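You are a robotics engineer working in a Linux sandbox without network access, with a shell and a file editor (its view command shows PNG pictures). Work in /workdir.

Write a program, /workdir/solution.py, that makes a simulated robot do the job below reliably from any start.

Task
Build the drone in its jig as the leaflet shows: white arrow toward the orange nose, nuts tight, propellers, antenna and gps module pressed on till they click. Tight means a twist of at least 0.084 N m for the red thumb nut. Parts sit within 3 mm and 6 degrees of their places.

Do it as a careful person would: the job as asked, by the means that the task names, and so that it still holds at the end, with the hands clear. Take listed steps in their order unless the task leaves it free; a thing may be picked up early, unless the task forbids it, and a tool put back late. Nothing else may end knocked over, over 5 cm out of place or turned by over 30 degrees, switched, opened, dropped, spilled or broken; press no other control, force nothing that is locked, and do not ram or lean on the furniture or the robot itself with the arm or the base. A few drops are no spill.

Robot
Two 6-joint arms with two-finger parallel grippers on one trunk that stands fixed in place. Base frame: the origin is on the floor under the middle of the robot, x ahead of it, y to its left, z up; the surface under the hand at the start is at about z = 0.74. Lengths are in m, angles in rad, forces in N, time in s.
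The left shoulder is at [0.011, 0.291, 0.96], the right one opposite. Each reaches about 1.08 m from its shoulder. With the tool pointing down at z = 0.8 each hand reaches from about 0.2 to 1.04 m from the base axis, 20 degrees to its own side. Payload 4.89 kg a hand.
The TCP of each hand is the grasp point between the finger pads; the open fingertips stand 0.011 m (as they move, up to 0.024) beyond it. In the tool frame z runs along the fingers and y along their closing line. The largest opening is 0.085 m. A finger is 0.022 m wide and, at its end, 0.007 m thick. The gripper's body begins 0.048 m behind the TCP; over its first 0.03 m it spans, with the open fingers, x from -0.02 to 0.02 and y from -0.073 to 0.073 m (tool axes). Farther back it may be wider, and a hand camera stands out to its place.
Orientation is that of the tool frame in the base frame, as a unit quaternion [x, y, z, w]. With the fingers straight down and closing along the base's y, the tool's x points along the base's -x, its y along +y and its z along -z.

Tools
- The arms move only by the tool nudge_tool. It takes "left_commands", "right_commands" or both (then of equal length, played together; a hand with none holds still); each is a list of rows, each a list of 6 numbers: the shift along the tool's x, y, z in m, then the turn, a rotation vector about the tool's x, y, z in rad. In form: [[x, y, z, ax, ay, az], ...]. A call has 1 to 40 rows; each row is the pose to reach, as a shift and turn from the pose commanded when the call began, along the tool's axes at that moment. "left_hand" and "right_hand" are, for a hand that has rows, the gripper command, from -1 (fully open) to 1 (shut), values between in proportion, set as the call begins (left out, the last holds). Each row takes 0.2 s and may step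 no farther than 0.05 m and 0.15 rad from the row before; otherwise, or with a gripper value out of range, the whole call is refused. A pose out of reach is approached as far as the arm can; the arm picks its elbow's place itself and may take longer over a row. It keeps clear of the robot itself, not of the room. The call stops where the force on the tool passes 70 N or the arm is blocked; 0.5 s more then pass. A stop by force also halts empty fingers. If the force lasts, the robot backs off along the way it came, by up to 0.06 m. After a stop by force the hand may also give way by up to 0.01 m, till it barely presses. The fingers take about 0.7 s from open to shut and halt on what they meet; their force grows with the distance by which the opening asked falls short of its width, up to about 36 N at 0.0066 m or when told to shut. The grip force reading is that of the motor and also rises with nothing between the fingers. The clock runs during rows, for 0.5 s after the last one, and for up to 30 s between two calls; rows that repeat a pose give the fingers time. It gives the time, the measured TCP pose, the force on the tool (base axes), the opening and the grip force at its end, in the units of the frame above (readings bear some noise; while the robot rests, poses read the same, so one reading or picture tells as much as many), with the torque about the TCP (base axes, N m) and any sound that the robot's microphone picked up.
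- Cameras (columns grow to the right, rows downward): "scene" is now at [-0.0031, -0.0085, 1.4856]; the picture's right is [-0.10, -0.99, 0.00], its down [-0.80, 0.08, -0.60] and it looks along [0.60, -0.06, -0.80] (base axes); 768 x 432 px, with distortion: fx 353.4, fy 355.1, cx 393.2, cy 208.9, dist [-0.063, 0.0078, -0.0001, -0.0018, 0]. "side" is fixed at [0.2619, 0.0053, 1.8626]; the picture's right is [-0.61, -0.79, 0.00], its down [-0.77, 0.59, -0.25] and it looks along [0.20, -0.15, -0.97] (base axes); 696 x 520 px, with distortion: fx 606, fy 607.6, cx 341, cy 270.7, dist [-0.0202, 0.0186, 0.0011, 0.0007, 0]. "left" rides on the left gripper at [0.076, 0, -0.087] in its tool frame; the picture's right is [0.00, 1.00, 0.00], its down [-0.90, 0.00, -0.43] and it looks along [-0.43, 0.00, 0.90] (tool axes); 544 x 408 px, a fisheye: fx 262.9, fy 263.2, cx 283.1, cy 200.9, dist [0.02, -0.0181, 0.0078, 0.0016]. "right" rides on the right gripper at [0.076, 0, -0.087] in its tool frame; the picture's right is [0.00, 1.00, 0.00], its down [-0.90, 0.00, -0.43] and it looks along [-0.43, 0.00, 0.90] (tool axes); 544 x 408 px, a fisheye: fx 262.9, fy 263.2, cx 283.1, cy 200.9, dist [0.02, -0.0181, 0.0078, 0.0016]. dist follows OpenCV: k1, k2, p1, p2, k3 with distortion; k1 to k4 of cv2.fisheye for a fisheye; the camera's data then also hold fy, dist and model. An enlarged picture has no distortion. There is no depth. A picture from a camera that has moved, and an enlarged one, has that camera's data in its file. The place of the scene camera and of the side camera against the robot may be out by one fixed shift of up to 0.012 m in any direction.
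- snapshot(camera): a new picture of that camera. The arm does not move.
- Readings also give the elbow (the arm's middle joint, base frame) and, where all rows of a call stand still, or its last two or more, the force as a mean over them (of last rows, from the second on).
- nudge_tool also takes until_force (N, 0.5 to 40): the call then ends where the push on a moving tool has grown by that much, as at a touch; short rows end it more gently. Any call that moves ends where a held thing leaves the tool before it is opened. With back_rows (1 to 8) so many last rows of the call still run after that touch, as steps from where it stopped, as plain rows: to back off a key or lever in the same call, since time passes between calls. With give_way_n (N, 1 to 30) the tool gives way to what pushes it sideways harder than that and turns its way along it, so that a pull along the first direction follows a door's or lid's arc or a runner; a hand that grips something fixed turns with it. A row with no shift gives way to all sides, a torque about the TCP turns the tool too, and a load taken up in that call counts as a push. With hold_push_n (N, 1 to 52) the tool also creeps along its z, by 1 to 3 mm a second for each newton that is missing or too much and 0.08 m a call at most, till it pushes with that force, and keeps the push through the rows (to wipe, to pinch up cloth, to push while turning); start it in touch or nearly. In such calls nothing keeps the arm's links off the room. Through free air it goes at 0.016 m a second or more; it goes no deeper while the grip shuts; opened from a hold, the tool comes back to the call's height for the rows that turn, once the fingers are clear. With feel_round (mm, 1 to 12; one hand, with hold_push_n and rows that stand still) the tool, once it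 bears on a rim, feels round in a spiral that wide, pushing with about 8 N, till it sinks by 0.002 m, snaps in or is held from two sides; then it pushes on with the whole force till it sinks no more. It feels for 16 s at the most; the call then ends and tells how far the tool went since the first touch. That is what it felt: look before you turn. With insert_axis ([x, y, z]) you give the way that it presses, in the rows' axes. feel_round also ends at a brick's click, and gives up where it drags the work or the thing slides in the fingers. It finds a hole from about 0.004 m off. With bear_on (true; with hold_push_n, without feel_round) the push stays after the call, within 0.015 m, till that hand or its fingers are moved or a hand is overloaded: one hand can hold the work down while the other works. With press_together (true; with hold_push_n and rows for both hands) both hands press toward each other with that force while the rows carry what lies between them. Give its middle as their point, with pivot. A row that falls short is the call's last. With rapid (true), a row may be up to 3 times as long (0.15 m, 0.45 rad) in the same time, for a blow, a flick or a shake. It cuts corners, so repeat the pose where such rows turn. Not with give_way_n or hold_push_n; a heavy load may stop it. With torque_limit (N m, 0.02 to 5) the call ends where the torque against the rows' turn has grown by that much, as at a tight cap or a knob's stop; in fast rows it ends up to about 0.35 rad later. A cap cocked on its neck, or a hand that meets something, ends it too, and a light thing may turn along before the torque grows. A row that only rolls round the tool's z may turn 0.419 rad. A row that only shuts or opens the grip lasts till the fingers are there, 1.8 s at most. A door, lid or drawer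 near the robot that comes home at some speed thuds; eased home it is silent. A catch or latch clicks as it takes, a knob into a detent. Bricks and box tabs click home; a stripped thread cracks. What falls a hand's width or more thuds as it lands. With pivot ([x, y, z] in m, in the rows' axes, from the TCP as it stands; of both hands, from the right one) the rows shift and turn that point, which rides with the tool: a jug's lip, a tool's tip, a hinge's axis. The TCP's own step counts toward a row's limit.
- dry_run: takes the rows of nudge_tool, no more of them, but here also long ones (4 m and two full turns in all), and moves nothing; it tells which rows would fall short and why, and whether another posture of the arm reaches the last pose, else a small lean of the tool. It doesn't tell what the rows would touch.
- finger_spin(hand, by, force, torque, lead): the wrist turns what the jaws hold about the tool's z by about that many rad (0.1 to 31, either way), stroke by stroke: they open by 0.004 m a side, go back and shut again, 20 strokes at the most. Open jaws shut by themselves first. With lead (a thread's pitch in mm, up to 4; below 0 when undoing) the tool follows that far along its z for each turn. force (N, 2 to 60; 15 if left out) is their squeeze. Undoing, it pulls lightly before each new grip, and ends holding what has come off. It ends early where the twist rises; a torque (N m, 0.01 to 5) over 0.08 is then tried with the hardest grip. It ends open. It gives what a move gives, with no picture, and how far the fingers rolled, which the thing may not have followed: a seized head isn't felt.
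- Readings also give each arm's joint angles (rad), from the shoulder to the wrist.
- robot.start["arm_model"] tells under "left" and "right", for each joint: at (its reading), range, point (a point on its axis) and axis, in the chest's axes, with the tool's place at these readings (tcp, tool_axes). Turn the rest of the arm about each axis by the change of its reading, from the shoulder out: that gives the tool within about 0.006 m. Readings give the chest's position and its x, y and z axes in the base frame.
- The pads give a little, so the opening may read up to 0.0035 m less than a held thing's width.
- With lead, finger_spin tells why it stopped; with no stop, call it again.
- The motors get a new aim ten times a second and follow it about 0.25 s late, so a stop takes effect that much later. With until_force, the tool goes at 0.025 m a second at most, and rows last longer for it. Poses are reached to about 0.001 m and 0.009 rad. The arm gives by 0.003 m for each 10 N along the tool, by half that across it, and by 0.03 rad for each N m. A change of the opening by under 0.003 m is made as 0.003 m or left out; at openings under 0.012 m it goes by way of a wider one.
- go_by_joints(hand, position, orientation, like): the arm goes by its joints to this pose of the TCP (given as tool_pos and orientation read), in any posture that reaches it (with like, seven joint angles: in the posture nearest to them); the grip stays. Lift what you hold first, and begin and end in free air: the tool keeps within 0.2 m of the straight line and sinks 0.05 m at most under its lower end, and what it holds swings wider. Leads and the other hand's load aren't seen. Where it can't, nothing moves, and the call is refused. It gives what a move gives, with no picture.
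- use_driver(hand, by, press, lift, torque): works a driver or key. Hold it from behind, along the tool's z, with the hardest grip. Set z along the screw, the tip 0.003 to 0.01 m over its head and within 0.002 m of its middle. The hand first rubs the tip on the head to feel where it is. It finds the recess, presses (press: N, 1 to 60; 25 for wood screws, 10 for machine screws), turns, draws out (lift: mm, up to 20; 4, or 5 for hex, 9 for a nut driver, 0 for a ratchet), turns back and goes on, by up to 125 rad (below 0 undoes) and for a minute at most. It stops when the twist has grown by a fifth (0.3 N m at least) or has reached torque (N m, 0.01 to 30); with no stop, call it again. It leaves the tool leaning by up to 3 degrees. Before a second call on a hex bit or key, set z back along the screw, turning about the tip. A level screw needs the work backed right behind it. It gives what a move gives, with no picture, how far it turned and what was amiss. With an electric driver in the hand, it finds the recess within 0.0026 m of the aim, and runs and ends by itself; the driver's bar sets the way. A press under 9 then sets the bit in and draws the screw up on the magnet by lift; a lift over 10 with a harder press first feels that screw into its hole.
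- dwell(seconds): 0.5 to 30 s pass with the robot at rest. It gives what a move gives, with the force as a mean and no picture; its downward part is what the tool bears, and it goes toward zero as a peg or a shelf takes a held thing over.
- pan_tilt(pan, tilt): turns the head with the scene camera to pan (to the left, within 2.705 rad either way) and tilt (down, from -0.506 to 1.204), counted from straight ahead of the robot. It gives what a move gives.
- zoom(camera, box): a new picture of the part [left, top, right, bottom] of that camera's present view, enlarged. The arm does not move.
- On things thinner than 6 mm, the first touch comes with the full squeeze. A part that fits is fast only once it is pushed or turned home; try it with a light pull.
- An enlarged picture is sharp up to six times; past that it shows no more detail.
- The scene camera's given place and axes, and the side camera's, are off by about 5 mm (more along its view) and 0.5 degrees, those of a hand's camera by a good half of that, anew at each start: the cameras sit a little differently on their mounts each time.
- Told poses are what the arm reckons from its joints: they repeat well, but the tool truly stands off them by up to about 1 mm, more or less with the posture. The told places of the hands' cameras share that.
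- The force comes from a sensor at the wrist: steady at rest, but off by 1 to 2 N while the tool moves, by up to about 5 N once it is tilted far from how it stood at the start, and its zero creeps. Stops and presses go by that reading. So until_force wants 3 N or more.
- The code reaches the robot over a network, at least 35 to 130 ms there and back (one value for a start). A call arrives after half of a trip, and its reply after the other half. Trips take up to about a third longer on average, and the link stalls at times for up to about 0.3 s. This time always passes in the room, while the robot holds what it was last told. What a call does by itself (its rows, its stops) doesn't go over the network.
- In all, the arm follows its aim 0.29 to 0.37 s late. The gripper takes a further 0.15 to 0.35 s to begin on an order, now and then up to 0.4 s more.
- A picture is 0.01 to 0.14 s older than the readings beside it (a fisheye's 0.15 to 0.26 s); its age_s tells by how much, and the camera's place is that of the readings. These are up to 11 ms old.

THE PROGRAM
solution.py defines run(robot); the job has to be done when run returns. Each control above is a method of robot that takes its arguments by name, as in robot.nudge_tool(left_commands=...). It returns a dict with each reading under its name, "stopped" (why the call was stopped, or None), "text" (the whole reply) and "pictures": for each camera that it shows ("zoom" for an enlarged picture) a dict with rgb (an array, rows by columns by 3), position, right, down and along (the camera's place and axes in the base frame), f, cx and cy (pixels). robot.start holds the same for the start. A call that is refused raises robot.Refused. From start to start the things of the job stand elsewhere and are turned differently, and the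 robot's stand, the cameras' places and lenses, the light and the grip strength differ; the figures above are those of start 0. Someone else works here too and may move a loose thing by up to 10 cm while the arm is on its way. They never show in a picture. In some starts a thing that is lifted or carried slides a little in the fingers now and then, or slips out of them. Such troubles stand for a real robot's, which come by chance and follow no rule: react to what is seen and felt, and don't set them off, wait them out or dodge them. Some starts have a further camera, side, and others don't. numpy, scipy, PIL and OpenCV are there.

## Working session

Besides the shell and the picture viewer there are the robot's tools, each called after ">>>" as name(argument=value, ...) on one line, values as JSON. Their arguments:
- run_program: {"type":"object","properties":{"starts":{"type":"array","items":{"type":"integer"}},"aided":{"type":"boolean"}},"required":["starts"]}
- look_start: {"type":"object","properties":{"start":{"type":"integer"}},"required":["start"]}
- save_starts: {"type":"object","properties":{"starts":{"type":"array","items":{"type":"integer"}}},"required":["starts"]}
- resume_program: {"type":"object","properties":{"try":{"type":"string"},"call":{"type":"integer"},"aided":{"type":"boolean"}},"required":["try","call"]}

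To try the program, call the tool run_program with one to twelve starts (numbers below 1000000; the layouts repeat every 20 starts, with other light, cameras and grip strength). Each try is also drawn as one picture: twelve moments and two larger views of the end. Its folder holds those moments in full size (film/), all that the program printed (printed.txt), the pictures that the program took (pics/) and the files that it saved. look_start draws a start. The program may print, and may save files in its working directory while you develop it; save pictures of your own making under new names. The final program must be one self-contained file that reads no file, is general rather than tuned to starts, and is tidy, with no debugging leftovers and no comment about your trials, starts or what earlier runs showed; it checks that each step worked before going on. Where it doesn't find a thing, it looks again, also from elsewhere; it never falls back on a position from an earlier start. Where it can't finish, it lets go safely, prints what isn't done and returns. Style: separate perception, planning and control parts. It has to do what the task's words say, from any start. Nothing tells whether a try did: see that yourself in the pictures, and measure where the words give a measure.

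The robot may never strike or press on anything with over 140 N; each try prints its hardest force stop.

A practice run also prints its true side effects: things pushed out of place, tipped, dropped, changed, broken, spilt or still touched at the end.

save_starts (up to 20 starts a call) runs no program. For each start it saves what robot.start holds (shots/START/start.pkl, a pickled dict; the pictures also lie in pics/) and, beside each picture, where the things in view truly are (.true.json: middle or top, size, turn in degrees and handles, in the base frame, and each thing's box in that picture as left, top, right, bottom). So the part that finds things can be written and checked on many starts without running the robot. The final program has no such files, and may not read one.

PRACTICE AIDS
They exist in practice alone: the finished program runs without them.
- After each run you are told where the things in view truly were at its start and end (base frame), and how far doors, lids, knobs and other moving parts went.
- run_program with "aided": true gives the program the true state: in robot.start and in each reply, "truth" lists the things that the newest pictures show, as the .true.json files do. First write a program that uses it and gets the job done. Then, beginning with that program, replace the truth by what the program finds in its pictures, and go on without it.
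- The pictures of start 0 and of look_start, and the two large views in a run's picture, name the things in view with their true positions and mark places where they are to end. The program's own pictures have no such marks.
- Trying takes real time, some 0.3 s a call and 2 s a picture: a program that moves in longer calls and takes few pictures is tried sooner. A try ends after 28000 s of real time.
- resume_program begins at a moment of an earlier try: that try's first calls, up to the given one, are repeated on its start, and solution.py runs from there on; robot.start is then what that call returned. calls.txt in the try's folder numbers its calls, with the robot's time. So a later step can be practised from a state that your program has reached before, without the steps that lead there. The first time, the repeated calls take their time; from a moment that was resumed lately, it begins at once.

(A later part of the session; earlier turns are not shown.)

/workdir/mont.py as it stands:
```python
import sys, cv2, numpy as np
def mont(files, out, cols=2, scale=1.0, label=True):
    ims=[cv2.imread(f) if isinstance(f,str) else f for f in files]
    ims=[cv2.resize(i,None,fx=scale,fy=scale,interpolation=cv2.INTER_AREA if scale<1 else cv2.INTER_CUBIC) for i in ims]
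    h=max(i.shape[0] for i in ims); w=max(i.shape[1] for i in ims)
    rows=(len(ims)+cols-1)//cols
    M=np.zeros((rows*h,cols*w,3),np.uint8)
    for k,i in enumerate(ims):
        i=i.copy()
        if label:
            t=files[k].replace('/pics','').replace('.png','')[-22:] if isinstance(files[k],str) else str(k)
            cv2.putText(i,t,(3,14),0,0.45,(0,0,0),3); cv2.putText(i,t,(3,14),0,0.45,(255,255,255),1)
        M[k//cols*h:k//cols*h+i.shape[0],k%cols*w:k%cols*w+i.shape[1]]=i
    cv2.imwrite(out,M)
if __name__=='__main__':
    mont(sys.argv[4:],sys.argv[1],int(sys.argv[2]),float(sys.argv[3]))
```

```bash
cd /workdir; cat src/e_control.py; cat src/z_debug.py; cat build.py
```

```text
# ======================================================================================
# Control
# ======================================================================================

class Mishap(Exception):
    """A step didn't work out; it may be tried again."""


class Dropped(Mishap):
    def __init__(self, item):
        super().__init__(f"the {item.shape.name} has slipped out of the fingers")
        self.item = item


class Rig:
    """The robot and its newest readings."""

    def __init__(self, robot):
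        self.robot, self.readings = robot, dict(robot.start)
        self.hands = [Hand(self, "left"), Hand(self, "right")]

    def call(self, name, **arguments):
        try:
            reply = getattr(self.robot, name)(**arguments)
        except self.robot.Refused as refusal:
            raise Mishap(f"{name} was refused: {refusal}") from refusal
        self.readings.update(reply)
        return reply


class Hand:
    """One arm with its gripper and camera."""

    def __init__(self, rig, name):
        self.rig, self.name = rig, name
        self.arm = ArmModel(rig.robot.start, name)
        self.side = np.sign(self.arm.shoulder[1])
        self.mount = np.eye(4)      # where the camera truly sits against its told place
        self.bias = np.zeros(3)     # where the tool truly stands against its told place
        self.lens = View(rig.robot.start["pictures"][name], self.mount, self.pose, self.opening)
        self.item, self.held = None, None       # what the fingers hold, and its pose in the tool's axes
        self.parked = False

    def reading(self, key):
        return self.rig.readings[f"{self.name}_{key}"]

    @property
    def pose(self):
        matrix = shift(*1000 * np.array(self.reading("tool_pos")) + self.bias)
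        matrix[:3, :3] = Rotation.from_quat(self.reading("orientation")).as_matrix()
        return matrix

    @property
    def opening(self):
        return 1000 * self.reading("grip_width")

    def facing(self, tool):
        """The direction of the camera's side at a tool pose, if the wrist can keep it with the fingers down."""
        roll = self.arm.bend(tool_down(tool[:3, 3], heading(tool)))[1]
        return heading(tool) + roll - np.clip(roll, -2.6, 2.6)

    def sight(self):
        """The camera's whole view from where the hand stands, without a picture."""
        view = copy(self.lens)
        view.told, view.mount = self.pose @ inverse(view.tool) @ view.told, self.mount
        view.tool, view.gripper = self.pose, gripper_solids(self.opening)
        return view

    def look(self, things, margin):
        """An enlarged picture of what can be seen of these items, with a margin (mm) around them."""
        view = self.sight()
        pixels = np.vstack([view.project(apply(things[0].pose, things[0].shape.middle)),
                            *(edge_pixels(view, thing.shape, thing.pose) for thing in things)])
        low, high = pixels.min(axis=0), pixels.max(axis=0)
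        scale = view.focal[0] / np.linalg.norm(things[0].key - view.eye)
        half = np.clip((high - low).max() / 2 + margin * scale, 45, 125)
        middle = np.clip((low + high) / 2, half, view.size - half)
        return self.zoom([*middle - half, *middle + half])

    def zoom(self, box):
        reply = self.rig.call("zoom", camera=self.name, box=[float(edge) for edge in box])
        return View(reply["pictures"]["zoom"], self.mount, self.pose, self.opening, self.bias)

    def nudge(self, rows, opening, **options):
        self.parked = False
        if opening is not None:
            options[f"{self.name}_hand"] = float(np.clip(1 - 2 * opening / MAX_OPENING, -1, 1))
        reply = self.rig.call("nudge_tool", **{f"{self.name}_commands": rows}, **options)
        if self.item and (self.opening < 3 or "left the tool" in (reply["stopped"] or "")):
            item, self.item = self.item, None
            item.pose = self.pose @ self.held
            raise Dropped(item)
        return reply

    def play(self, poses, opening=None, **options):
        """One call that takes the tool through these poses."""
        rows = np.array([untwist(inverse(self.pose) @ p) for p in poses]) * [1e-3, 1e-3, 1e-3, 1, 1, 1]
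        return self.nudge(rows.tolist(), opening, **options)

    def follow(self, corners, opening=None, within=6.0):
        """Go through free air along a line of poses, gently with a load, and come to rest at the last."""
        poses = paced([self.pose, *corners], *((25, 0.2) if self.item else (70, 0.3)))
        poses += poses[-1:] * 2
        while poses:
            count = next((k for k, row in enumerate(poses[:40]) if k and angle_between(self.pose, row) > 2.7), 40)
            reply = self.play(poses[:count], opening, rapid=True)
            if reply["stopped"]:
                raise Mishap(f"the {self.name} hand was stopped: {reply['stopped']}")
            poses = poses[count:]
        if np.linalg.norm((self.pose - corners[-1])[:3, 3]) > within:
            raise Mishap(f"the {self.name} hand fell short")

    def way_over(self, bench, target, opening):
        points = gripper_points(round(max(self.opening, opening or 0)))
        if self.item:
            points = np.vstack([points, apply(self.held, part_points(self.item.shape))])
        return route(bench, bench.heights([self.item]), self.arm, self.pose, target, points)

    def travel(self, bench, target, opening=None):
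        """Go to a pose, over whatever stands between."""
        self.follow([*self.way_over(bench, target, opening), target], opening)

    def hover(self, bench, target, sight, opening=None):
        """Go as near to a pose as reach and room allow, still facing the point sight."""
        self.follow(self.way_over(bench, self.arm.within_reach(target, sight), opening), opening, within=np.inf)

    def advance(self, way, limit, pace=3.0):
        """Move straight by the vector way, pace mm a row, unless the push grows by limit first; end at ease."""
        count = min(int(np.linalg.norm(way) / pace) + 1, 40)
        poses = [shift(*way * share) @ self.pose for share in np.arange(1, count + 1) / count]
        reply = self.play(poses, until_force=limit)
        lag = (poses[-1] - self.pose)[:3, 3]
        if not reply["stopped"] and np.linalg.norm(lag) > 1.5:
            self.play([shift(*-lag) @ self.pose])
        return reply

    def gap(self, seat):
        """How far the held part stands over its seat."""
        return (inverse(seat) @ self.pose @ self.held)[2, 3]

    def feel_round(self, way):
        """Press the held part along way and circle till it slips into its hole."""
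        axis = self.pose[:3, :3].T @ way
        self.play([self.pose] * 2, hold_push_n=8, feel_round=2.5, insert_axis=axis.tolist())

    @property
    def roll_room(self):
        """How far the wrist may still roll about the tool's z, forward and back."""
        return np.array([MOST_ROLL, -MOST_ROLL]) - self.arm.bend(self.pose)[1]

    def roll(self, angle, lead=0.0, opening=None, **options):
        """Set the fingers, then turn about the tool's z, going along it by lead for each full turn."""
        angles = [0.0] * (4 if opening else 0) + np.linspace(0, angle, int(abs(angle) / 0.41) + 2)[1:].tolist()
        return self.nudge([[0, 0, 1e-3 * lead * a / (2 * np.pi), 0, 0, a] for a in angles], opening, **options)

    def spin(self, angle, torque, lead):
        """Turn a nut stroke by stroke; tells how far the fingers rolled and whether the torque was reached."""
        reply = self.rig.call("finger_spin", hand=self.name, by=angle, force=20, torque=torque, lead=lead)
        return abs(reply["fingers rolled"]), "torque asked for" in (reply["stopped"] or "")

    def set_fingers(self, opening):
        return self.play([self.pose], opening)

    def let_go(self, distance):
        """Open the fingers a little and draw back."""
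        self.item = None
        self.set_fingers(min(self.opening + 8, MAX_OPENING))
        self.follow([self.pose @ shift(z=-distance)], within=np.inf)


def paced(corners, longest, widest):
    """Rows along a line of poses, no longer and no wider than given, that stop at its sharp corners."""
    moves = np.array([untwist(inverse(a) @ b) for a, b in zip(corners, corners[1:])])
    steps = np.diff([corner[:3, 3] for corner in corners], axis=0)
    times = np.maximum(np.linalg.norm(steps, axis=1) / longest, np.linalg.norm(moves[:, 3:], axis=1) / widest)
    upright = [np.hypot(*step[:2]) < 0.2 * abs(step[2]) for step in steps]
    rows = []
    for _, leg in itertools.groupby(np.flatnonzero(times > 1e-3), key=lambda k: upright[k]):
        leg = list(leg)
        ends = np.cumsum(times[leg])
        for moment in np.linspace(0, ends[-1], int(np.ceil(ends[-1])) + 1)[1:]:
            n = min(np.searchsorted(ends, moment), len(leg) - 1)
            k, share = leg[n], 1 - (ends[n] - moment) / times[leg[n]]
            rows.append(corners[k] @ twist(share * moves[k]))
        rows.append(rows[-1])
    return rows[:-1] or corners[-1:]


# ---- development only ----
import pickle as _pk, time as _time, os as _os, sys as _sys, traceback as _tb
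_D = dict(n=0, k=0, log=None, t0=_time.time(), rig=None)
_OPT = dict(resume=None, stop=None, skip='', drops=0, most=7, quick='', only='')
#OPT#
def _L(*a):
    if _D['log'] is None: _D['log'] = open('log.txt', 'w')
    _D['log'].write(f"[{_D['n']}] " + ' '.join(map(str, a)) + '\n'); _D['log'].flush()
def _show(T, tool=False): return f"({T[0,3]:.1f},{T[1,3]:.1f},{T[2,3]:.1f} y{np.degrees(heading(T)):.1f} l{np.degrees(tilt(T) if T[2,2] > -0.3 or not tool else lean(T)):.1f})"
def _d(A, B):
    e = untwist(inverse(A) @ B); return "d(" + " ".join(f"{v:.2f}" for v in e[:3]) + " | " + " ".join(f"{v:.1f}" for v in np.degrees(e[3:])) + ")"
def _who(skip=2):
    f = _sys._getframe(skip); names = []
    while f and len(names) < 2:
        n = f.f_code.co_name
        if not n.startswith(('_', '<')) and n not in ('play', 'call', 'nudge'): names.append(n)
        f = f.f_back
    return '<'.join(names)
_call = Rig.call
def _rcall(self, name, **a):
    r = _call(self, name, **a); _D['n'] += 1
    if name != 'zoom':
        h = next((h for h in self.hands if h.name + '_commands' in a or a.get('hand') == h.name), self.hands[0])
        rows = a.get(h.name + '_commands', [])
        o = {k: (round(v, 3) if isinstance(v, float) else v) for k, v in a.items() if not k.endswith('_commands') and k not in ('rapid', 'hand')}
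        _L(f"t{r['clock']:.0f} {h.name[0]} {_who()} r{len(rows)} {o or ''} -> {_show(h.pose, True)} F{np.round(h.reading('ft_force'), 1).tolist()} w{h.opening:.1f}", ('STOP ' + r['stopped'].replace('stopped in ', '').replace('the force on the tool changed by as much as was asked', 'touch').split('; the commanded')[0][:150]) if r['stopped'] else '')
        with open('texts.txt', 'a') as f: f.write(f"[{_D['n']}] {r['text']}\n")
        extra = [l for l in r['text'].split('\n') if l.strip() and not l.startswith(('clock', 'left', 'right', 'chest', 'head', 'stopped', 'strokes', 'stops so far'))]
        if extra: _L('   TEXT', ' / '.join(extra)[:400])
    return r
Rig.call = _rcall
_vinit = View.__init__
def _view(self, picture, mount, tool, opening, bias=(0, 0, 0)):
    _vinit(self, picture, mount, tool, opening, bias); self.n = _D['n']
    if picture.get('model') != 'fisheye':
        with open('views.pkl', 'ab') as f: _pk.dump((self.n, {k: v for k, v in picture.items() if k != 'rgb'}, cv2.imencode('.jpg', self.rgb, [1, 97])[1], mount, tool, opening, np.array(bias)), f)
View.__init__ = _view
_fit = fit_edges
def _fit_edges(views, shape, guess, spread, reach=1.2, others=(), mount_spread=(0, 0)):
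    f = _fit(views, shape, guess, spread, reach, others, mount_spread)
    _L(f"   fit {_who()} {shape.name} v{[v.n for v in views]} {_show(f.pose)} s{f.support:.2f} {_d(guess, f.pose)}")
    with open('fits.pkl', 'ab') as o:
        _pk.dump(dict(n=_D['n'], who=_who(), views=[v.n for v in views], shape=shape.name, guess=guess, spread=spread, reach=reach, pose=f.pose, support=f.support,
                      others=[(p, next(s.name for s in [FRAME] + PARTS if s.solids is so)) for p, so in others]), o)
    return f
fit_edges = _fit_edges
_minit = Mishap.__init__
def _mishap(self, *a): _minit(self, *a); _L('MISHAP', *a)
Mishap.__init__ = _mishap
class _P(_pk.Pickler):
    def persistent_id(self, o):
        if isinstance(o, Shape): return ('shape', o.name)
        if isinstance(o, Rig): return ('rig',)
        if isinstance(o, Hand): return ('hand', o.name)
        if isinstance(o, type) and o.__name__ in ('Item', 'Place', 'Bench', 'Grip', 'Plan', 'Solid'): return ('class', o.__name__)
def _save(job):
    _os.makedirs('state', exist_ok=True)
    with open(f"state/{_D['n']}.pkl", 'wb') as f:
        d = {k: v for k, v in job.__dict__.items() if k not in ('rig', 'hands')}
        import io, zlib
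        b = io.BytesIO(); _P(b).dump((d, [(h.mount, h.bias) for h in job.hands])); f.write(zlib.compress(b.getvalue(), 1))
def _load(job, path):
    import io, zlib
    class U(_pk.Unpickler):
        def persistent_load(self, i):
            return {'shape': lambda: next(s for s in [FRAME] + PARTS if s.name == i[1]), 'rig': lambda: job.rig,
                    'hand': lambda: next(h for h in job.hands if h.name == i[1]), 'class': lambda: globals()[i[1]]}[i[0]]()
    d, hs = U(io.BytesIO(zlib.decompress(open(path, 'rb').read()))).load()
    job.__dict__.update(d)
    job.bench.__dict__.setdefault('fallen', set())
    if isinstance(job.in_work, Place): job.in_work = None
    fresh = sum(leaflet(Place(FRAME, None, np.eye(4), 0)), [])
    for p, q in zip(sum(job.steps, []), fresh): p.seat, p.depth = q.seat, q.depth
    for h, (m, b) in zip(job.hands, hs): h.mount, h.bias = m, b
_pick = Job.take
def _jpick(self, plan, *a):
    _save(self)
    _L(f"=== {plan.item.shape.name} {plan.hand.name} at {_show(plan.item.pose)} cost {plan.cost:.1f} cpu {_time.process_time():.0f} real {_time.time() - _D['t0']:.0f}")
    if _OPT['stop'] == plan.item.shape.name: raise SystemExit
    p = _pick(self, plan, *a); t = p.grip.tool @ shift(z=tip_length(p.grip.width))
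    _L(f"   plan {p.hand.name} {'mount' if p.place else 'ASIDE'} at {t[:3, 3].round(1).tolist()} side {np.degrees(heading(t)):.0f} lean {np.degrees(lean(p.grip.tool)):.0f} lift {p.lift:.1f} cost {p.cost:.1f} item {_show(p.item.pose)}"); return p
Job.take = _jpick
_begin = Job.begin
def _jbegin(self, k):
    if _OPT['resume']:
        _D['n'] = int(_os.path.basename(_OPT['resume'])[:-4]); _load(self, _OPT['resume'])
    else:
        _begin(self, k)
        _L('items', [(i.shape.name[:5], *i.key[:2].round().astype(int).tolist()) for i in self.bench.items], [h.bias.round(2) for h in self.hands])
Job.begin = _jbegin
_gap = Hand.gap
_lower = Job.lower
def _jlower(self, plan, seat, feel):
    r = _lower(self, plan, seat, feel); _L(f"   lower {plan.item.shape.name} {r} gap {plan.hand.gap(seat):.1f}"); return r
Job.lower = _jlower
print = lambda *a, _p=print: (_L('PRINT', *a), str(a[0]).startswith('Trying') or _p(str(a[0])[:70]))
_do = Job.do
def _jdo(self, places):
    if places[0].shape.name not in _OPT['skip']: _do(self, places)
Job.do = _jdo
_follow = Hand.follow
def _hfollow(self, corners, opening=None, within=6.0):
    it, f, names = self.item, _sys._getframe(1), []
    while f: names.append(f.f_code.co_name); f = f.f_back
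    if it and _OPT['drops'] and 'bring' in names and names[0] in ('travel', 'hover') and not hasattr(it, 'tried') and _OPT['only'] in it.shape.name:
        it.tried = True
        rng = _D.setdefault('rng', np.random.default_rng(int(abs(self.lens.rgb.sum()) % 100000)))
        if rng.random() < float(_OPT['drops']) and _D['k'] < int(_OPT['most']):
            _D['k'] += 1
            poses = paced([self.pose, *corners], 25, 0.2)
            k = max(0, len(poses) - 1 - int(rng.uniform(0, 1) * min(len(poses), 9)))
            if k: _follow(self, poses[:k], None, np.inf)
            _L(f"   DROP {it.shape.name} row {k}/{len(poses)} at {_show(self.pose @ self.held)}")
            self.item = None
            self.play((poses[k:] + poses[-1:] * 4)[:4], self.opening + 9, rapid=True)
            it.pose = self.pose @ self.held
            raise Dropped(it)
    return _follow(self, corners, opening, within)
Hand.follow = _hfollow
if _OPT['quick']:
    Job.screw_down = lambda self, hand: None
    _sits = sits
    sits = lambda shape, where, seat: _sits(shape, where, seat) or shape is NUT and _sits(shape, shift(z=-3) @ where, seat)
_run = run
def run(robot):
    if _OPT['resume']:
        st = _pk.load(open(_os.path.dirname(_os.path.dirname(_OPT['resume'])) + '/start.pkl', 'rb'))
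        now = dict(robot.start); robot.start.update(st)
        _rinit = Rig.__init__
        def init(self, robot):
            _rinit(self, robot); self.readings.update(now)
        Rig.__init__ = init
    _pk.dump(dict(robot.start) if not _OPT['resume'] else st, open('start.pkl', 'wb'))
    try: _run(robot)
    except SystemExit: pass
    except Exception:
        _L(_tb.format_exc()); print(_tb.format_exc()[-120:])
    _L(f"END cpu {_time.process_time():.0f} real {_time.time() - _D['t0']:.0f}")
import glob,sys
# python3 build.py [final | key=value ...]
final=sys.argv[1:]==['final']
s=''.join(open(f).read() for f in sorted(glob.glob('/workdir/src/[a-y]_*.py')))
if not final:
    s+=open('/workdir/src/z_debug.py').read().replace('#OPT#','_OPT.update(%r)'%dict(a.split('=') for a in sys.argv[1:]))
compile(s,'solution.py','exec')
open('/workdir/solution.py','w').write(s); print(len(s.split('\n')),'lines')
```

```bash
cd /workdir; cat src/f_job.py
```

```text
# ======================================================================================
# The job
# ======================================================================================

SURE, CLEAR = 0.5, 0.65         # share of a part's edges that pictures must confirm, and that one alone must
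SURVEY_BOXES = ([100, 15, 315, 250], [251, 15, 466, 250])
TIGHT = 0.14            # N m, safely above what the task asks for
THREAD_PITCH = 0.7
CLICK_PUSHES = (28, 36)
PATIENCE = 14           # mishaps in a row before the job is given up


class Job:
    def __init__(self, robot):
        self.rig = Rig(robot)
        self.hands = self.rig.hands
        self.bench = Bench(rectangle(400, 750, -450, 450))
        self.base = Place(FRAME, None, np.eye(4), 0)
        self.steps = leaflet(self.base)
        self.in_work = None     # the part last carried, about where the hand has left it

    @property
    def jig(self):
        return self.base.item.pose

    def nearest_hand(self, where):
        return min(self.hands, key=lambda hand: apart(hand.arm.shoulder, where))

    # Getting to know the bench.

    def look_out(self, hand, back, outward=0.0, opening=None):
        """Take a hand high over its half of the mat."""
        x, y = self.bench.mat.mean(axis=0)
        below = np.array([x - back, y + hand.side * (250 + outward), MAT_Z])
        hand.hover(self.bench, tool_down(below + (0, 0, 340 - outward / 3), np.pi) @ pitch(-0.12), below, opening)

    def park(self, hand):
        if not hand.parked:
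            self.look_out(hand, 80, outward=130)
            hand.parked = True

    def make_room(self, hand):
        for other in self.hands:
            if other is not hand:
                self.park(other)

    def survey(self, back):
        """Pictures of the whole mat, two by each hand."""
        views = {}
        for hand in sorted(self.hands, key=lambda hand: hand.pose[2, 3]):
            self.make_room(hand)
            self.look_out(hand, back, opening=MAX_OPENING)
            views[hand] = [hand.zoom(box) for box in SURVEY_BOXES]
        return views

    def look_at(self, hand, item, side, margin, offset=(35, 0, 110), opening=None):
        """A picture of an item from above."""
        middle = apply(item.pose, item.shape.middle)
        hand.hover(self.bench, viewpoint(middle, side, offset), middle, opening)
        return hand.look([item], margin)

    def calibrate(self, hand):
        """Measure the base plate from four sides, and with it how the hand's camera sits."""
        self.make_room(hand)
        views, frame, middle = [], self.base.item, apply(self.jig, (0, 0, 25))
        for side, tilt, offset in ((-1.6, 0, (40, 40, 90)), (0, 0.4, (20, 0, 100)),
                                   (0, -0.35, (0, 0, 100)), (1.6, 0, (40, -40, 90))):
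            hand.hover(self.bench, tool_down(middle, np.pi + side) @ pitch(-tilt) @ shift(*-np.array(offset)), middle)
            views.append(hand.look([frame], 18))
        fit = calibrate(views, self.jig)
        if fit.support < 0.5:
            raise Mishap("the base plate isn't seen clearly")
        hand.mount = fit.mount
        if not frame.mounted:
            frame.pose, frame.mounted = shift(*fit.pose[:2, 3], MAT_Z) @ spin(heading(fit.pose)), True
        hand.bias = hand.bias + (self.jig - fit.pose)[:3, 3]

    def begin(self, setbacks):
        """Find the mat, the jig and the parts."""
        self.bench = Bench(find_mat([hand.lens for hand in self.hands], self.bench.mat))
        self.bench.clutter[:] = False
        seen = self.survey(look_back(setbacks))
        views = sum(seen.values(), [])
        self.bench = Bench(find_mat(views, self.bench.mat))
        self.bench.items = find_items(views, FRAME, 1, 0, [], self.bench.doubt)
        self.bench.note_clutter(views)
        if not self.bench.items:
            raise Mishap("the jig isn't seen")
        self.base.item = self.bench.items[0]
        for hand in list(seen)[::-1]:
            self.calibrate(hand)
            for view in seen[hand]:
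                view.mount = hand.mount
        self.bench.take_stock(views)

    # Taking a part.

    def plan(self, shape, items, places):
        """The best way to bring one of the items to one of the places, or aside."""
        plan = choose(self.bench, self.hands, items, places)
        if items and not plan:
            self.inspect(self.nearest_hand(items[0].pose), items[0], np.pi)
            plan = choose(self.bench, self.hands, items, places)
        if not plan:
            self.bench.misses += items
            raise Mishap(f"no {shape.name} is {'within reach' if items else 'seen'}")
        return plan

    def inspect(self, hand, item, side):
        """Look closely at a loose item, if need be from two places, and note how it lies and what is around it."""
        self.make_room(hand)
        views = [self.look_at(hand, item, side, 45)]
        fit = locate(views, item.shape, item.pose, 10, self.bench.covers(item, item.pose))
        if fit.support < CLEAR or tilt(fit.pose) > 0.35 or item.shape in self.bench.fallen:
            views.append(self.look_at(hand, item, side, 45, offset=(0, -45 * hand.side, 110)))
            fit = search(views, self.bench, item, 10)
        if fit.support < SURE:
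            self.bench.misses.append(item)
            raise Mishap(f"the {item.shape.name} isn't where it was seen")
        item.pose = fit.pose
        self.bench.note_clutter(views)
        return views

    def take(self, plan):
        """Grip the item where it lies; returns the plan as it stands after a close look."""
        item, shape, looking = plan.item, plan.item.shape, plan.hand
        views = self.inspect(looking, item, looking.facing(plan.grasp))
        plan = self.plan(shape, [item], [plan.place] if plan.place else [])
        hand, width, over = plan.hand, plan.grip.width, approach_length(self.bench, plan)
        self.make_room(hand)
        self.bench.failed_grips.append(plan.grasp @ shift(z=tip_length(width)))
        hand.travel(self.bench, plan.grasp @ shift(z=-over), width + 2 * FINGER_GAP)
        fit = locate([*views, hand.look([item], 10)], shape, item.pose, 8, self.bench.covers(item, item.pose))
        if fit.support < SURE or differ(shape, fit.pose, item.pose) > 0.3:
            raise Mishap(f"the {shape.name} has moved")
        item.pose = fit.pose
        hand.follow([plan.grasp @ shift(z=10 - over)])
        hand.advance((plan.grasp - hand.pose)[:3, 3], 6, pace=5)
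        if (inverse(plan.grasp) @ hand.pose)[2, 3] < -max(2.5, plan.grip.lift - plan.lift + 1):
            raise Mishap(f"the fingers met something on their way to the {shape.name}")
        hand.set_fingers(0)
        if abs(hand.opening - width + 0.5) > 3:
            hand.set_fingers(max(hand.opening, width) + 2 * FINGER_GAP)
            raise Mishap(f"the fingers missed the {shape.name}")
        hand.item, hand.held = item, plan.held
        hand.held[[0, 2], 3] = (inverse(hand.pose) @ item.pose)[[0, 2], 3]
        if on_its_way_in(item, plan.place) is None:
            self.lift(hand)
        self.bench.failed_grips.pop()
        return plan

    def pull(self, hand, poses, limit):
        """Take the held part through these poses, unless it is caught."""
        item = hand.item
        if hand.play([where @ inverse(hand.held) for where in poses], until_force=limit)["stopped"]:
            hand.let_go(30)
            raise Mishap(f"the {item.shape.name} is caught")

    def lift(self, hand):
        self.pull(hand, way_off(self.jig, hand.item.shape, hand.pose @ hand.held), 12)

    def put_aside(self, hand):
        """Set what the hand holds down on a free spot of the mat."""
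        item = hand.item
        item.pose = hand.pose @ hand.held
        spot = free_spot(self.bench, self.hands, hand, self.jig)
        hand.travel(self.bench, shift(z=16) @ spot @ inverse(hand.held))
        hand.advance(np.array([0, 0, -24.0]), 3, pace=1.5)
        item.pose, item.moves, self.in_work = spot, item.moves + 1, None
        if lean(hand.pose) > 0.4 or tilt(spot) > 0.4:
            self.bench.fallen.add(item.shape)
        hand.let_go(30)

    # Mounting a part.

    def look_at_carrier(self, plan):
        """Measure the part that is to carry the held one, from where the hand doesn't hide it."""
        hand, carrier = plan.hand, plan.place.carrier.item
        above = plan.seat @ shift(z=plan.place.depth + 19) @ inverse(hand.held)
        for offset in ((-45, 0), (-20, 60), (-110, 0), (-20, -60)):
            hand.hover(self.bench, shift(*turned(offset, heading(above))) @ above, plan.seat[:3, 3])
            plan.item.pose = hand.pose @ hand.held
            view = hand.look([carrier], 8)
            fit = fit_edges([view], carrier.shape, carrier.pose, (1, 0.4, 0.02, 0.03), 2.0,
                            self.bench.covers(carrier, carrier.pose))
            if fit.support > SURE:
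                carrier.pose = fit.pose
                return view
        raise Mishap(f"the {carrier.shape.name} isn't seen in its place")

    def see_seat(self, plan, views):
        """Where the views show the seat; should the drone have shifted, the bench's map follows it."""
        carrier = plan.place.carrier.item
        fit = locate_carrier(views, carrier, self.bench.mounted, self.bench.covers(carrier, carrier.pose))
        if fit.support < 0.2:
            raise Mishap(f"the {carrier.shape.name} isn't seen in its place")
        if fit.support < 0.35:
            return plan.seat
        if carrier.shape is FRAME and apart(fit.pose, carrier.pose) > 1.2:
            motion = shift(*fit.pose[:2, 3], MAT_Z) @ spin(heading(fit.pose)) @ inverse(carrier.pose)
            for item in self.bench.mounted:
                item.pose = motion @ item.pose
        return fit.pose @ plan.place.seat @ plan.turn

    def line_up(self, plan, views):
        """Hold the part straight over its seat, as a picture of both shows it; returns the seat."""
        hand, item, carrier = plan.hand, plan.item, plan.place.carrier.item
        above = shift(z=plan.place.depth + 4)
        hand.travel(self.bench, plan.seat @ above @ inverse(hand.held))
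        for _ in range(4):
            item.pose = hand.pose @ hand.held
            wide, close = hand.look([item, carrier], 6), hand.look([item], 10)
            fit = locate_held(close, item.shape, item.pose)
            if fit.support < SURE or abs(hand.opening - plan.grip.width) > 3.5:
                raise Mishap(f"the {item.shape.name} doesn't lie well in the fingers")
            item.pose, hand.held = fit.pose, inverse(hand.pose) @ fit.pose
            seat = self.see_seat(plan, [*views, wide])
            error = untwist(inverse(seat @ above) @ item.pose)
            if (np.abs(error) > (0.5, 0.5, 1, 0.008, 0.008, 0.008)).any():
                hand.follow([seat @ above @ inverse(hand.held)])
            if np.abs(error[:3]).max() < 1.5 and np.abs(error[3:]).max() < 0.02:
                return seat
        raise Mishap(f"the {item.shape.name} can't be lined up")

    def lower(self, plan, seat, feel):
        """Lower the part onto its bolts, shaft or socket; tells whether it got as far as it should."""
        hand, place, down = plan.hand, plan.place, -seat[:3, 2]
        if hand.gap(seat) > place.depth:
            hand.advance(down * 8.5, 4, pace=1.2)
        if hand.gap(seat) > max(place.depth - 3, place.proud):
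            if not feel:
                return False
            hand.feel_round(down)
        if hand.gap(seat) > 5:
            hand.advance(down * (hand.gap(seat) - 3), 8)
        hand.advance(down * (hand.gap(seat) + 2.5), 4, pace=1.2)
        if hand.gap(seat) > place.proud and feel:
            hand.feel_round(down)
        return hand.gap(seat) < place.proud

    def bring(self, plan):
        """Carry the held part to its place and lower it; returns its seat."""
        hand = plan.hand
        views = [] if plan.place.carrier is self.base else [self.look_at_carrier(plan)]
        for attempt in range(4):
            seat = self.line_up(plan, views)
            if self.lower(plan, seat, feel=attempt > 0):
                return seat
            rises = np.linspace(0, plan.place.depth + 5 - hand.gap(seat), 8)[1:]
            self.pull(hand, [shift(*seat[:3, 2] * rise) @ hand.pose @ hand.held for rise in rises], 6)
        raise Mishap(f"the {plan.item.shape.name} doesn't go on")

    def screw_down(self, hand):
        """Run the nut down with a light grip, then tighten it."""
        hand.roll(hand.roll_room[0], hold_push_n=3)
        for _ in range(6):
            hand.roll(hand.roll_room[1], opening=21)
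            hand.roll(hand.roll_room[0], THREAD_PITCH, opening=11)
            if hand.opening < 11.7:
                raise Mishap("the thumb nut has come off its bolt")
        hand.roll(hand.roll_room[1] / 2, opening=21)
        for _ in range(5):
            turned, tight = hand.spin(12, TIGHT, THREAD_PITCH)
            if tight and turned < 0.5:
                return
        raise Mishap("the thumb nut doesn't get tight")

    def press_home(self, hand, seat):
        for push in CLICK_PUSHES:
            if "snap" in hand.advance(-seat[:3, 2] * (hand.gap(seat) + push), push, pace=1.5)["text"]:
                return
        if hand.gap(seat) > 0.5:
            raise Mishap("the part doesn't click home")

    def mount(self, plan):
        """Bring the held part to its place, fasten it and check that it sits."""
        hand, item, place = plan.hand, plan.item, plan.place
        seat, self.in_work = on_its_way_in(item, place), item
        if seat is None:
            seat = self.bring(plan)
        elif not self.lower(plan, seat, feel=True):
            raise Mishap(f"the {item.shape.name} is stuck")
        hand.item, item.pose = None, seat
        try:
            if place.fastening == "screw":
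                self.screw_down(hand)
            elif place.fastening == "click":
                self.press_home(hand, seat)
        finally:
            hand.let_go(place.depth + 15)
        fit = locate_seated(hand.look([item], 10), item.shape, seat, self.bench.covers(item, seat))
        if fit.support < SURE or not sits(item.shape, fit.pose, seat):
            raise Mishap(f"the {item.shape.name} doesn't sit in its place")
        item.pose, item.mounted, place.item, self.in_work = fit.pose, True, item, None

    def fill_one(self, places):
        """Mount one part of a step; if need be, first put it aside, or what lies where it is to go."""
        for _ in range(PATIENCE):
            items = [self.in_work] if self.in_work else max((self.bench.loose(place.shape) for place in places), key=len)
            shape = (items or places)[0].shape
            plan = self.plan(shape, items, [place for place in places if place.shape is shape])
            blockers = [item for item in in_the_way(self.bench, plan.place) if item is not plan.item] if plan.place else []
            plan = self.take(self.plan(blockers[0].shape, blockers[:1], []) if blockers else plan)
            if plan.place:
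                return self.mount(plan)
            self.put_aside(plan.hand)
        raise Mishap(f"there is no way to mount the {shape.name}")

    # Going on after a mishap.

    def free_hands(self):
        """Put down what the hands still hold, and take them up from the work."""
        for hand in self.hands:
            if hand.item:
                self.lift(hand)
                self.put_aside(hand)
            elif hand.pose[2, 3] < MAT_Z + 150:
                hand.let_go(35)

    def find_again(self):
        """The part last carried, if it is found near where the hand has left it."""
        item, self.in_work = self.in_work, None
        if item is None:
            return []
        self.bench.fallen.add(item.shape)
        hand, spot = self.nearest_hand(item.pose), np.r_[item.key[:2], MAT_Z + 25]
        self.make_room(hand)
        views = []
        for offset in ((35, 0, 120), (-10, -40 * hand.side, 120)):
            hand.hover(self.bench, viewpoint(spot, np.pi, offset), spot, MAX_OPENING)
            views.append(hand.look([Item(item.shape, shift(*spot - item.key) @ item.pose)], 80))
        fit = search(views, self.bench, item, 12)
        if fit.support < CLEAR:
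            return []
        self.in_work = Item(item.shape, fit.pose, moves=item.moves)
        return [self.in_work]

    def recover(self, setbacks):
        self.free_hands()
        if self.base.item and self.base.item.mounted:
            known = self.find_again()
            self.bench.take_stock(sum(self.survey(look_back(setbacks)).values(), []), known)

    def persist(self, action):
        """Carry out an action; after a mishap, see how things stand and try again."""
        for setbacks in range(PATIENCE):
            try:
                if setbacks:
                    self.recover(setbacks)
                return action(setbacks)
            except Mishap as mishap:
                print(f"Trying again: {mishap}.")
                if isinstance(mishap, Dropped):
                    self.in_work = mishap.item
        raise Mishap("too many mishaps in a row")

    def do(self, places):
        while empty := [place for place in places if place.item is None]:
            self.persist(lambda _: self.fill_one(empty))

    def withdraw(self):
        self.free_hands()
        for hand in sorted(self.hands, key=lambda hand: hand.pose[2, 3]):
            self.park(hand)

    def run(self):
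        try:
            self.persist(self.begin)
            for places in self.steps:
                self.do(places)
            print("The drone is built.")
        except Mishap as mishap:
            missing = Counter(place.shape.name for places in self.steps for place in places if place.item is None)
            print(f"Giving up: {mishap}. Not mounted: {', '.join(f'{n} {name}' for name, n in missing.items())}.")
        for _ in range(3):
            try:
                return self.withdraw()
            except Mishap as mishap:
                print(f"The hands aren't clear yet: {mishap}.")


def run(robot):
    cv2.setNumThreads(1)
    Job(robot).run()
```

```bash
cd /workdir/dev; cat c7.py; echo ------; cat stock.py; echo ------; cat st.py; echo ------; cat c5.py; ls
```

```text
from c5 import *
ims=[]
for run,xy in (('019_23',(626,-225)),('019_27',(737,-132)),('019_35',(687,-82)),('019_36',(537,-182)),('019_33',(582,-230))):
    R=Run(run); vs=[R.view(n) for n in sorted(R.raw)[:4]]; p=np.r_[xy,756.]
    v=max(vs,key=lambda v:np.min([*v.project(p)[0],*(v.size-v.project(p)[0])]))
    l,pl=recognise([v],SPEED,[shift(*p)@a for a in attitudes(SPEED,0)],0,1)[0]
    pts=key_patches(v,SPEED); print(run,round(l,2),[round(apart(q,p)) for q in pts][:8])
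    x,y=v.project(p)[0]; crop=lambda im: cv2.resize(cv2.getRectSubPix(im,(110,110),(float(x),float(y))),None,fx=2,fy=2)
    m=np.dstack([v.colour('blue'),v.colour('white'),v.colour('yellow')]); ims+= [np.vstack([crop(v.rgb[...,::-1].copy()),crop((m*255).astype(np.uint8))])]
    h,s,val=v.hsv(1); print('   hsv',[np.percentile(a[int(y)-12:int(y)+12,int(x)-12:int(x)+12],[10,50,90]).round(2).tolist() for a in (h,s,val)])
mont(ims,'/tmp/a.png',5,label=False)
------
from fv import *
import sys,lib
NM={'motor arm':ARM,'clamp':CLAMP,'speed':SPEED,'flight':FLIGHT,'pod':POD,'tail':TAIL,'top plate':TOP,'nut':NUT,'gps':GPS,'antenna':ANTENNA}
run=sys.argv[1]
for s in map(int,sys.argv[2:]):
    R=Run(f'{run}_{s}')
    th=json.load(open(f'/workdir/shots/{s%20}/pics/000_scene.true.json'))['things']
    vs=[R.view(n) for n in sorted(R.raw)[:4]]
    t0=time.time(); b=Bench(find_mat(vs,None)); b.items=find_items(vs,FRAME,1,0,[],b.doubt); b.items[0].mounted=True; b.take_stock(vs); out=[]
    for it in b.items:
        l=max(slide(v,it.shape,it.pose,3)[0] for v in vs if v.covers(v.project(it.key))[0])
        c=[np.array(t['centre'])*1000 for t in th for k,sh in NM.items() if k in t['name'] and sh is it.shape]
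        e=min([apart(apply(it.pose,it.shape.middle),x) for x in c],default=0)
        out.append(f"{it.shape.name[:2]}{l*100:.0f}"+(f"(l{np.degrees(tilt(it.pose)):.0f})" if tilt(it.pose)>0.2 else '')+(f"!!{e:.0f}" if e>14 else ''))
    print(s,len(b.items),f"{time.time()-t0:.0f}s",' '.join(out))
------
from fv import *
import io,zlib
class H: pass
def load(run,n):
    d=rundir(run); st=pickle.load(open(d+'/start.pkl','rb')); hands=[]
    for nm in ('left','right'):
        h=H(); h.name=nm; h.arm=ArmModel(st,nm); h.pose=tool_down((600,250*np.sign(h.arm.shoulder[1]),1000),np.pi); hands.append(h)
    class U(pickle.Unpickler):
        def persistent_load(self,i): return SH[i[1]] if i[0]=='shape' else globals()[i[1]] if i[0]=='class' else None
    j,_=U(io.BytesIO(zlib.decompress(open(f'{d}/state/{n}.pkl','rb').read()))).load()
    j['bench'].__dict__.setdefault('fallen',set())
    return j,hands
def tell(p):
    t=p.grip.tool@shift(z=tip_length(p.grip.width))
    return f"{p.hand.name[0]} {'mount' if p.place else 'aside'} tips {t[:3,3].round(1).tolist()} w{p.grip.width} lean {np.degrees(lean(p.grip.tool)):.0f} toollean {np.degrees(lean(p.grasp)):.0f} lift {p.lift:.1f} gripcost {p.grip.cost:.1f} cost {p.cost:.1f}"
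if __name__=='__main__':
    j,hands=load('017_19',618); b=j['bench']; R=Run('017_19')
    print([(i.shape.name,show(i.pose)) for i in b.items if i.shape is ANTENNA])
    others=[f for f in R.fits if f['n']==603][0]['others']; print(len(others))
    it=b.loose()[0]
    for ns in ((601,603),(620,622)):
        it.pose=search([R.view(n) for n in ns],YELLOW,np.array([700,20,770.]),np.pi,[],others).pose
        t0=time.time(); T=ways_to_take(b,b.heights([it]),hands,it); print(len(T),round(time.time()-t0,1))
        for p in T[:4]: print('  ',tell(p),approach_length(b,p))
        p=T[0]; h=p.hand; h.item,h.held,h.opening=it,p.held,p.grip.width; print(show(free_spot(b,hands,h,b.items[0].pose)))
------
from st import *
def states(run): return sorted(int(os.path.basename(p)[:-4]) for p in glob.glob(rundir(run)+'/state/*.pkl'))
def two(run,n):
    R=Run(run); ns=sorted({f['n'] for f in R.fits if len(f['views'])==2 and 'locate' in f['who'] and 'carrier' not in f['who']}); n=min(ns,key=lambda k:abs(k-n))
    fs=[f for f in R.fits if f['n']==n and len(f['views'])==2]
    f=max(fs,key=lambda f:f['support']); sh=SH[f['shape']]; views=[R.view(k) for k in f['views']]
    j,hands=load(run,max(k for k in states(run) if k<=n)); b=j['bench']; b.fallen.add(sh)
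    it=min(b.loose(sh),key=lambda i:apart(i.pose,f['pose'])); 
    if apart(it.pose,f['pose'])>80: it.pose=fs[0]['guess']
    t0=time.time(); r=search(views,b,it,10)
    print(run,n,sh.name,'old',show(f['pose']),round(f['support'],2),'new',show(r.pose),round(r.support,2),r.points,f'{time.time()-t0:.1f}s')
    return j,hands,it,r
if __name__=='__main__':
  for a in sys.argv[1:]:
    run,n=a.split(':'); j,hands,it,r=two(run,int(n)); b=j['bench']; it.pose=r.pose; b.failed_grips=[]
    places=[p for ps in j['steps'] for p in ps if p.shape is it.shape and p.item is None]
    p=choose(b,hands,[it],places)
    if p:
        h=p.hand; h.item,h.held,h.opening=it,p.held,p.grip.width
        t0=time.time(); s=None if p.place else free_spot(b,hands,h,b.items[0].pose)
        print('      ',tell(p),'' if p.place else show(s)+f' toollean {np.degrees(lean(s@inverse(p.held))):.0f} {time.time()-t0:.1f}s')
arm0.pkl
blade.py
c1.py
c2.py
c3.py
c4.py
c5.py
c6.py
c7.py
calx.py
crop.py
d1.py
d2.py
d3.py
d4.py
d5.py
d6.py
dfr.py
dimfit.py
dims.py
dry.py
e1.py
e2.py
e3.py
e4.py
ed.py
fv.py
gps.py
gps2.py
lg.sh
lib.py
lifts.py
mount0.pkl
nut3.py
nuts.py
nutv.py
nutv2.py
props.py
rank.py
reach.py
refit.py
settle.py
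slides.py
sm.py
st.py
stock.py
t1.py
t2.py
t3.py
t4.py
tri.py
twov.py
v1.py
v2.py
wrong.py
xlib.py
```

```bash
cd /workdir/dev; cat lib.py fv.py | head -90; python3 c7.py
```

```text
# development only: loads the sources as one namespace
import glob,pickle,json,sys,time
sys.path.insert(0,'/workdir')
for _f in sorted(glob.glob('/workdir/src/[a-y]_*.py')): exec(compile(open(_f).read(),_f,'exec'),globals())
from mont import mont
cv2.setNumThreads(1)
def tp(pr): 
    T=np.eye(4); T[:3,:3]=pr[1]; T[:3,3]=pr[0]*1000; return T
def draw(view,shape,place,others=(),im=None,k=1,solids=False):
    if im is None: im=cv2.resize(view.rgb[...,::-1],None,fx=k,fy=k,interpolation=cv2.INTER_CUBIC).copy()
    if solids:
        for s in shape.solids:
            h=cv2.convexHull(((view.project(apply(place,s.corners))+.5)*k-.5).astype(np.float32)); cv2.polylines(im,[(h*8).astype(np.int32)],True,(0,255,0),1,cv2.LINE_AA,3)
        return im
    sh=visible_edges(view,shape,place,others); P,_=shape.edges(apply(inverse(place),view.eye))
    for p in view.project(apply(place,P[sh])): cv2.circle(im,tuple((((p+.5)*k-.5)*16).astype(int)),int(14*k**.5),(0,255,0),-1,cv2.LINE_AA,4)
    return im
def draw_gripper(view,im,k=1):
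    m=view.blind(1).astype(np.uint8); c,_=cv2.findContours(cv2.resize(m,None,fx=k,fy=k,interpolation=cv2.INTER_NEAREST),cv2.RETR_LIST,cv2.CHAIN_APPROX_SIMPLE); cv2.drawContours(im,c,-1,(0,255,255),1); return im
def show(T): return f"({T[0,3]:.2f},{T[1,3]:.2f},{T[2,3]:.2f} yaw {np.degrees(heading(T)):.2f} lean {np.degrees(tilt(T)):.2f})"
# python3 fv.py run n [n ...]   draws the fits made at these call numbers (n:k = only the k-th fit), or the plain view
from lib import *
import glob,os
SH={s.name:s for s in [FRAME]+PARTS}
def loadall(p):
    out=[]
    if not os.path.exists(p): return out
    with open(p,'rb') as f:
        while True:
            try: out.append(pickle.load(f))
            except EOFError: return out
def rundir(r): return sorted(glob.glob(f'/workdir/runs/{r}*'))[0] if '_' not in r else '/workdir/runs/'+r.replace('_','_start') if 'start' not in r else '/workdir/runs/'+r
class Run:
    def __init__(s,r):
        s.d=rundir(r); s.raw={e[0]:e for e in loadall(s.d+'/views.pkl')}; s.fits=loadall(s.d+'/fits.pkl')
        for f in s.fits: f['others']=[(p,SH[n].solids) for p,n in f['others']]
    def view(s,n):
        n=min(s.raw,key=lambda k:abs(k-n-0.1)); _,p,j,m,t,o,b=s.raw[n]; return View({**p,'rgb':cv2.imdecode(j,1)},m,t,o,b)
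if __name__=='__main__':
    ims=[]; k=float(os.environ.get('K',1)); cols=int(os.environ.get('C',3))
    for a in sys.argv[1:]:
        if '_' in a or (len(a)==3 and a[0]=='0') or a[0]=='r': R=Run(a.lstrip('r')); continue
        plain=a.endswith('p'); a=a.rstrip('p')
        n=int(a.split(':')[0]); fs=[f for f in R.fits if f['n']==n]
        if ':' in a: fs=[fs[int(a.split(':')[1])]]
        best={}
        for f in fs:
            if f['shape'] not in best or f['support']>best[f['shape']]['support']: best[f['shape']]=f
        v=R.view(n); im=cv2.resize(v.rgb[...,::-1],None,fx=k,fy=k,interpolation=cv2.INTER_CUBIC).copy()
        if not plain:
            for f in best.values(): draw(v,SH[f['shape']],f['pose'],f['others'],im,k)
        cv2.putText(im,f"{os.path.basename(R.d)} {n} "+' '.join(f"{f['support']:.2f}" for f in best.values()),(25,14),0,0.45,(255,255,0),1)
        ims.append(im)
    mont(ims,'/tmp/a.png',min(cols,len(ims)),label=False)
019_23 0.26 [20]
   hsv [[196.21, 202.43, 228.34], [0.33, 0.41, 0.51], [0.9, 1.21, 1.23]]
019_27 0.32 [13]
   hsv [[205.08, 208.34, 210.69], [0.38, 0.43, 0.47], [1.19, 1.35, 1.37]]
019_35 0.2 [18]
   hsv [[202.05, 204.85, 226.97], [0.28, 0.36, 0.43], [1.01, 1.28, 1.39]]
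019_36 0.38 [8]
   hsv [[206.99, 209.47, 212.26], [0.4, 0.44, 0.49], [1.17, 1.49, 1.55]]
019_33 0.55 [4]
   hsv [[210.59, 212.39, 221.85], [0.5, 0.55, 0.6], [1.09, 1.44, 1.47]]
```

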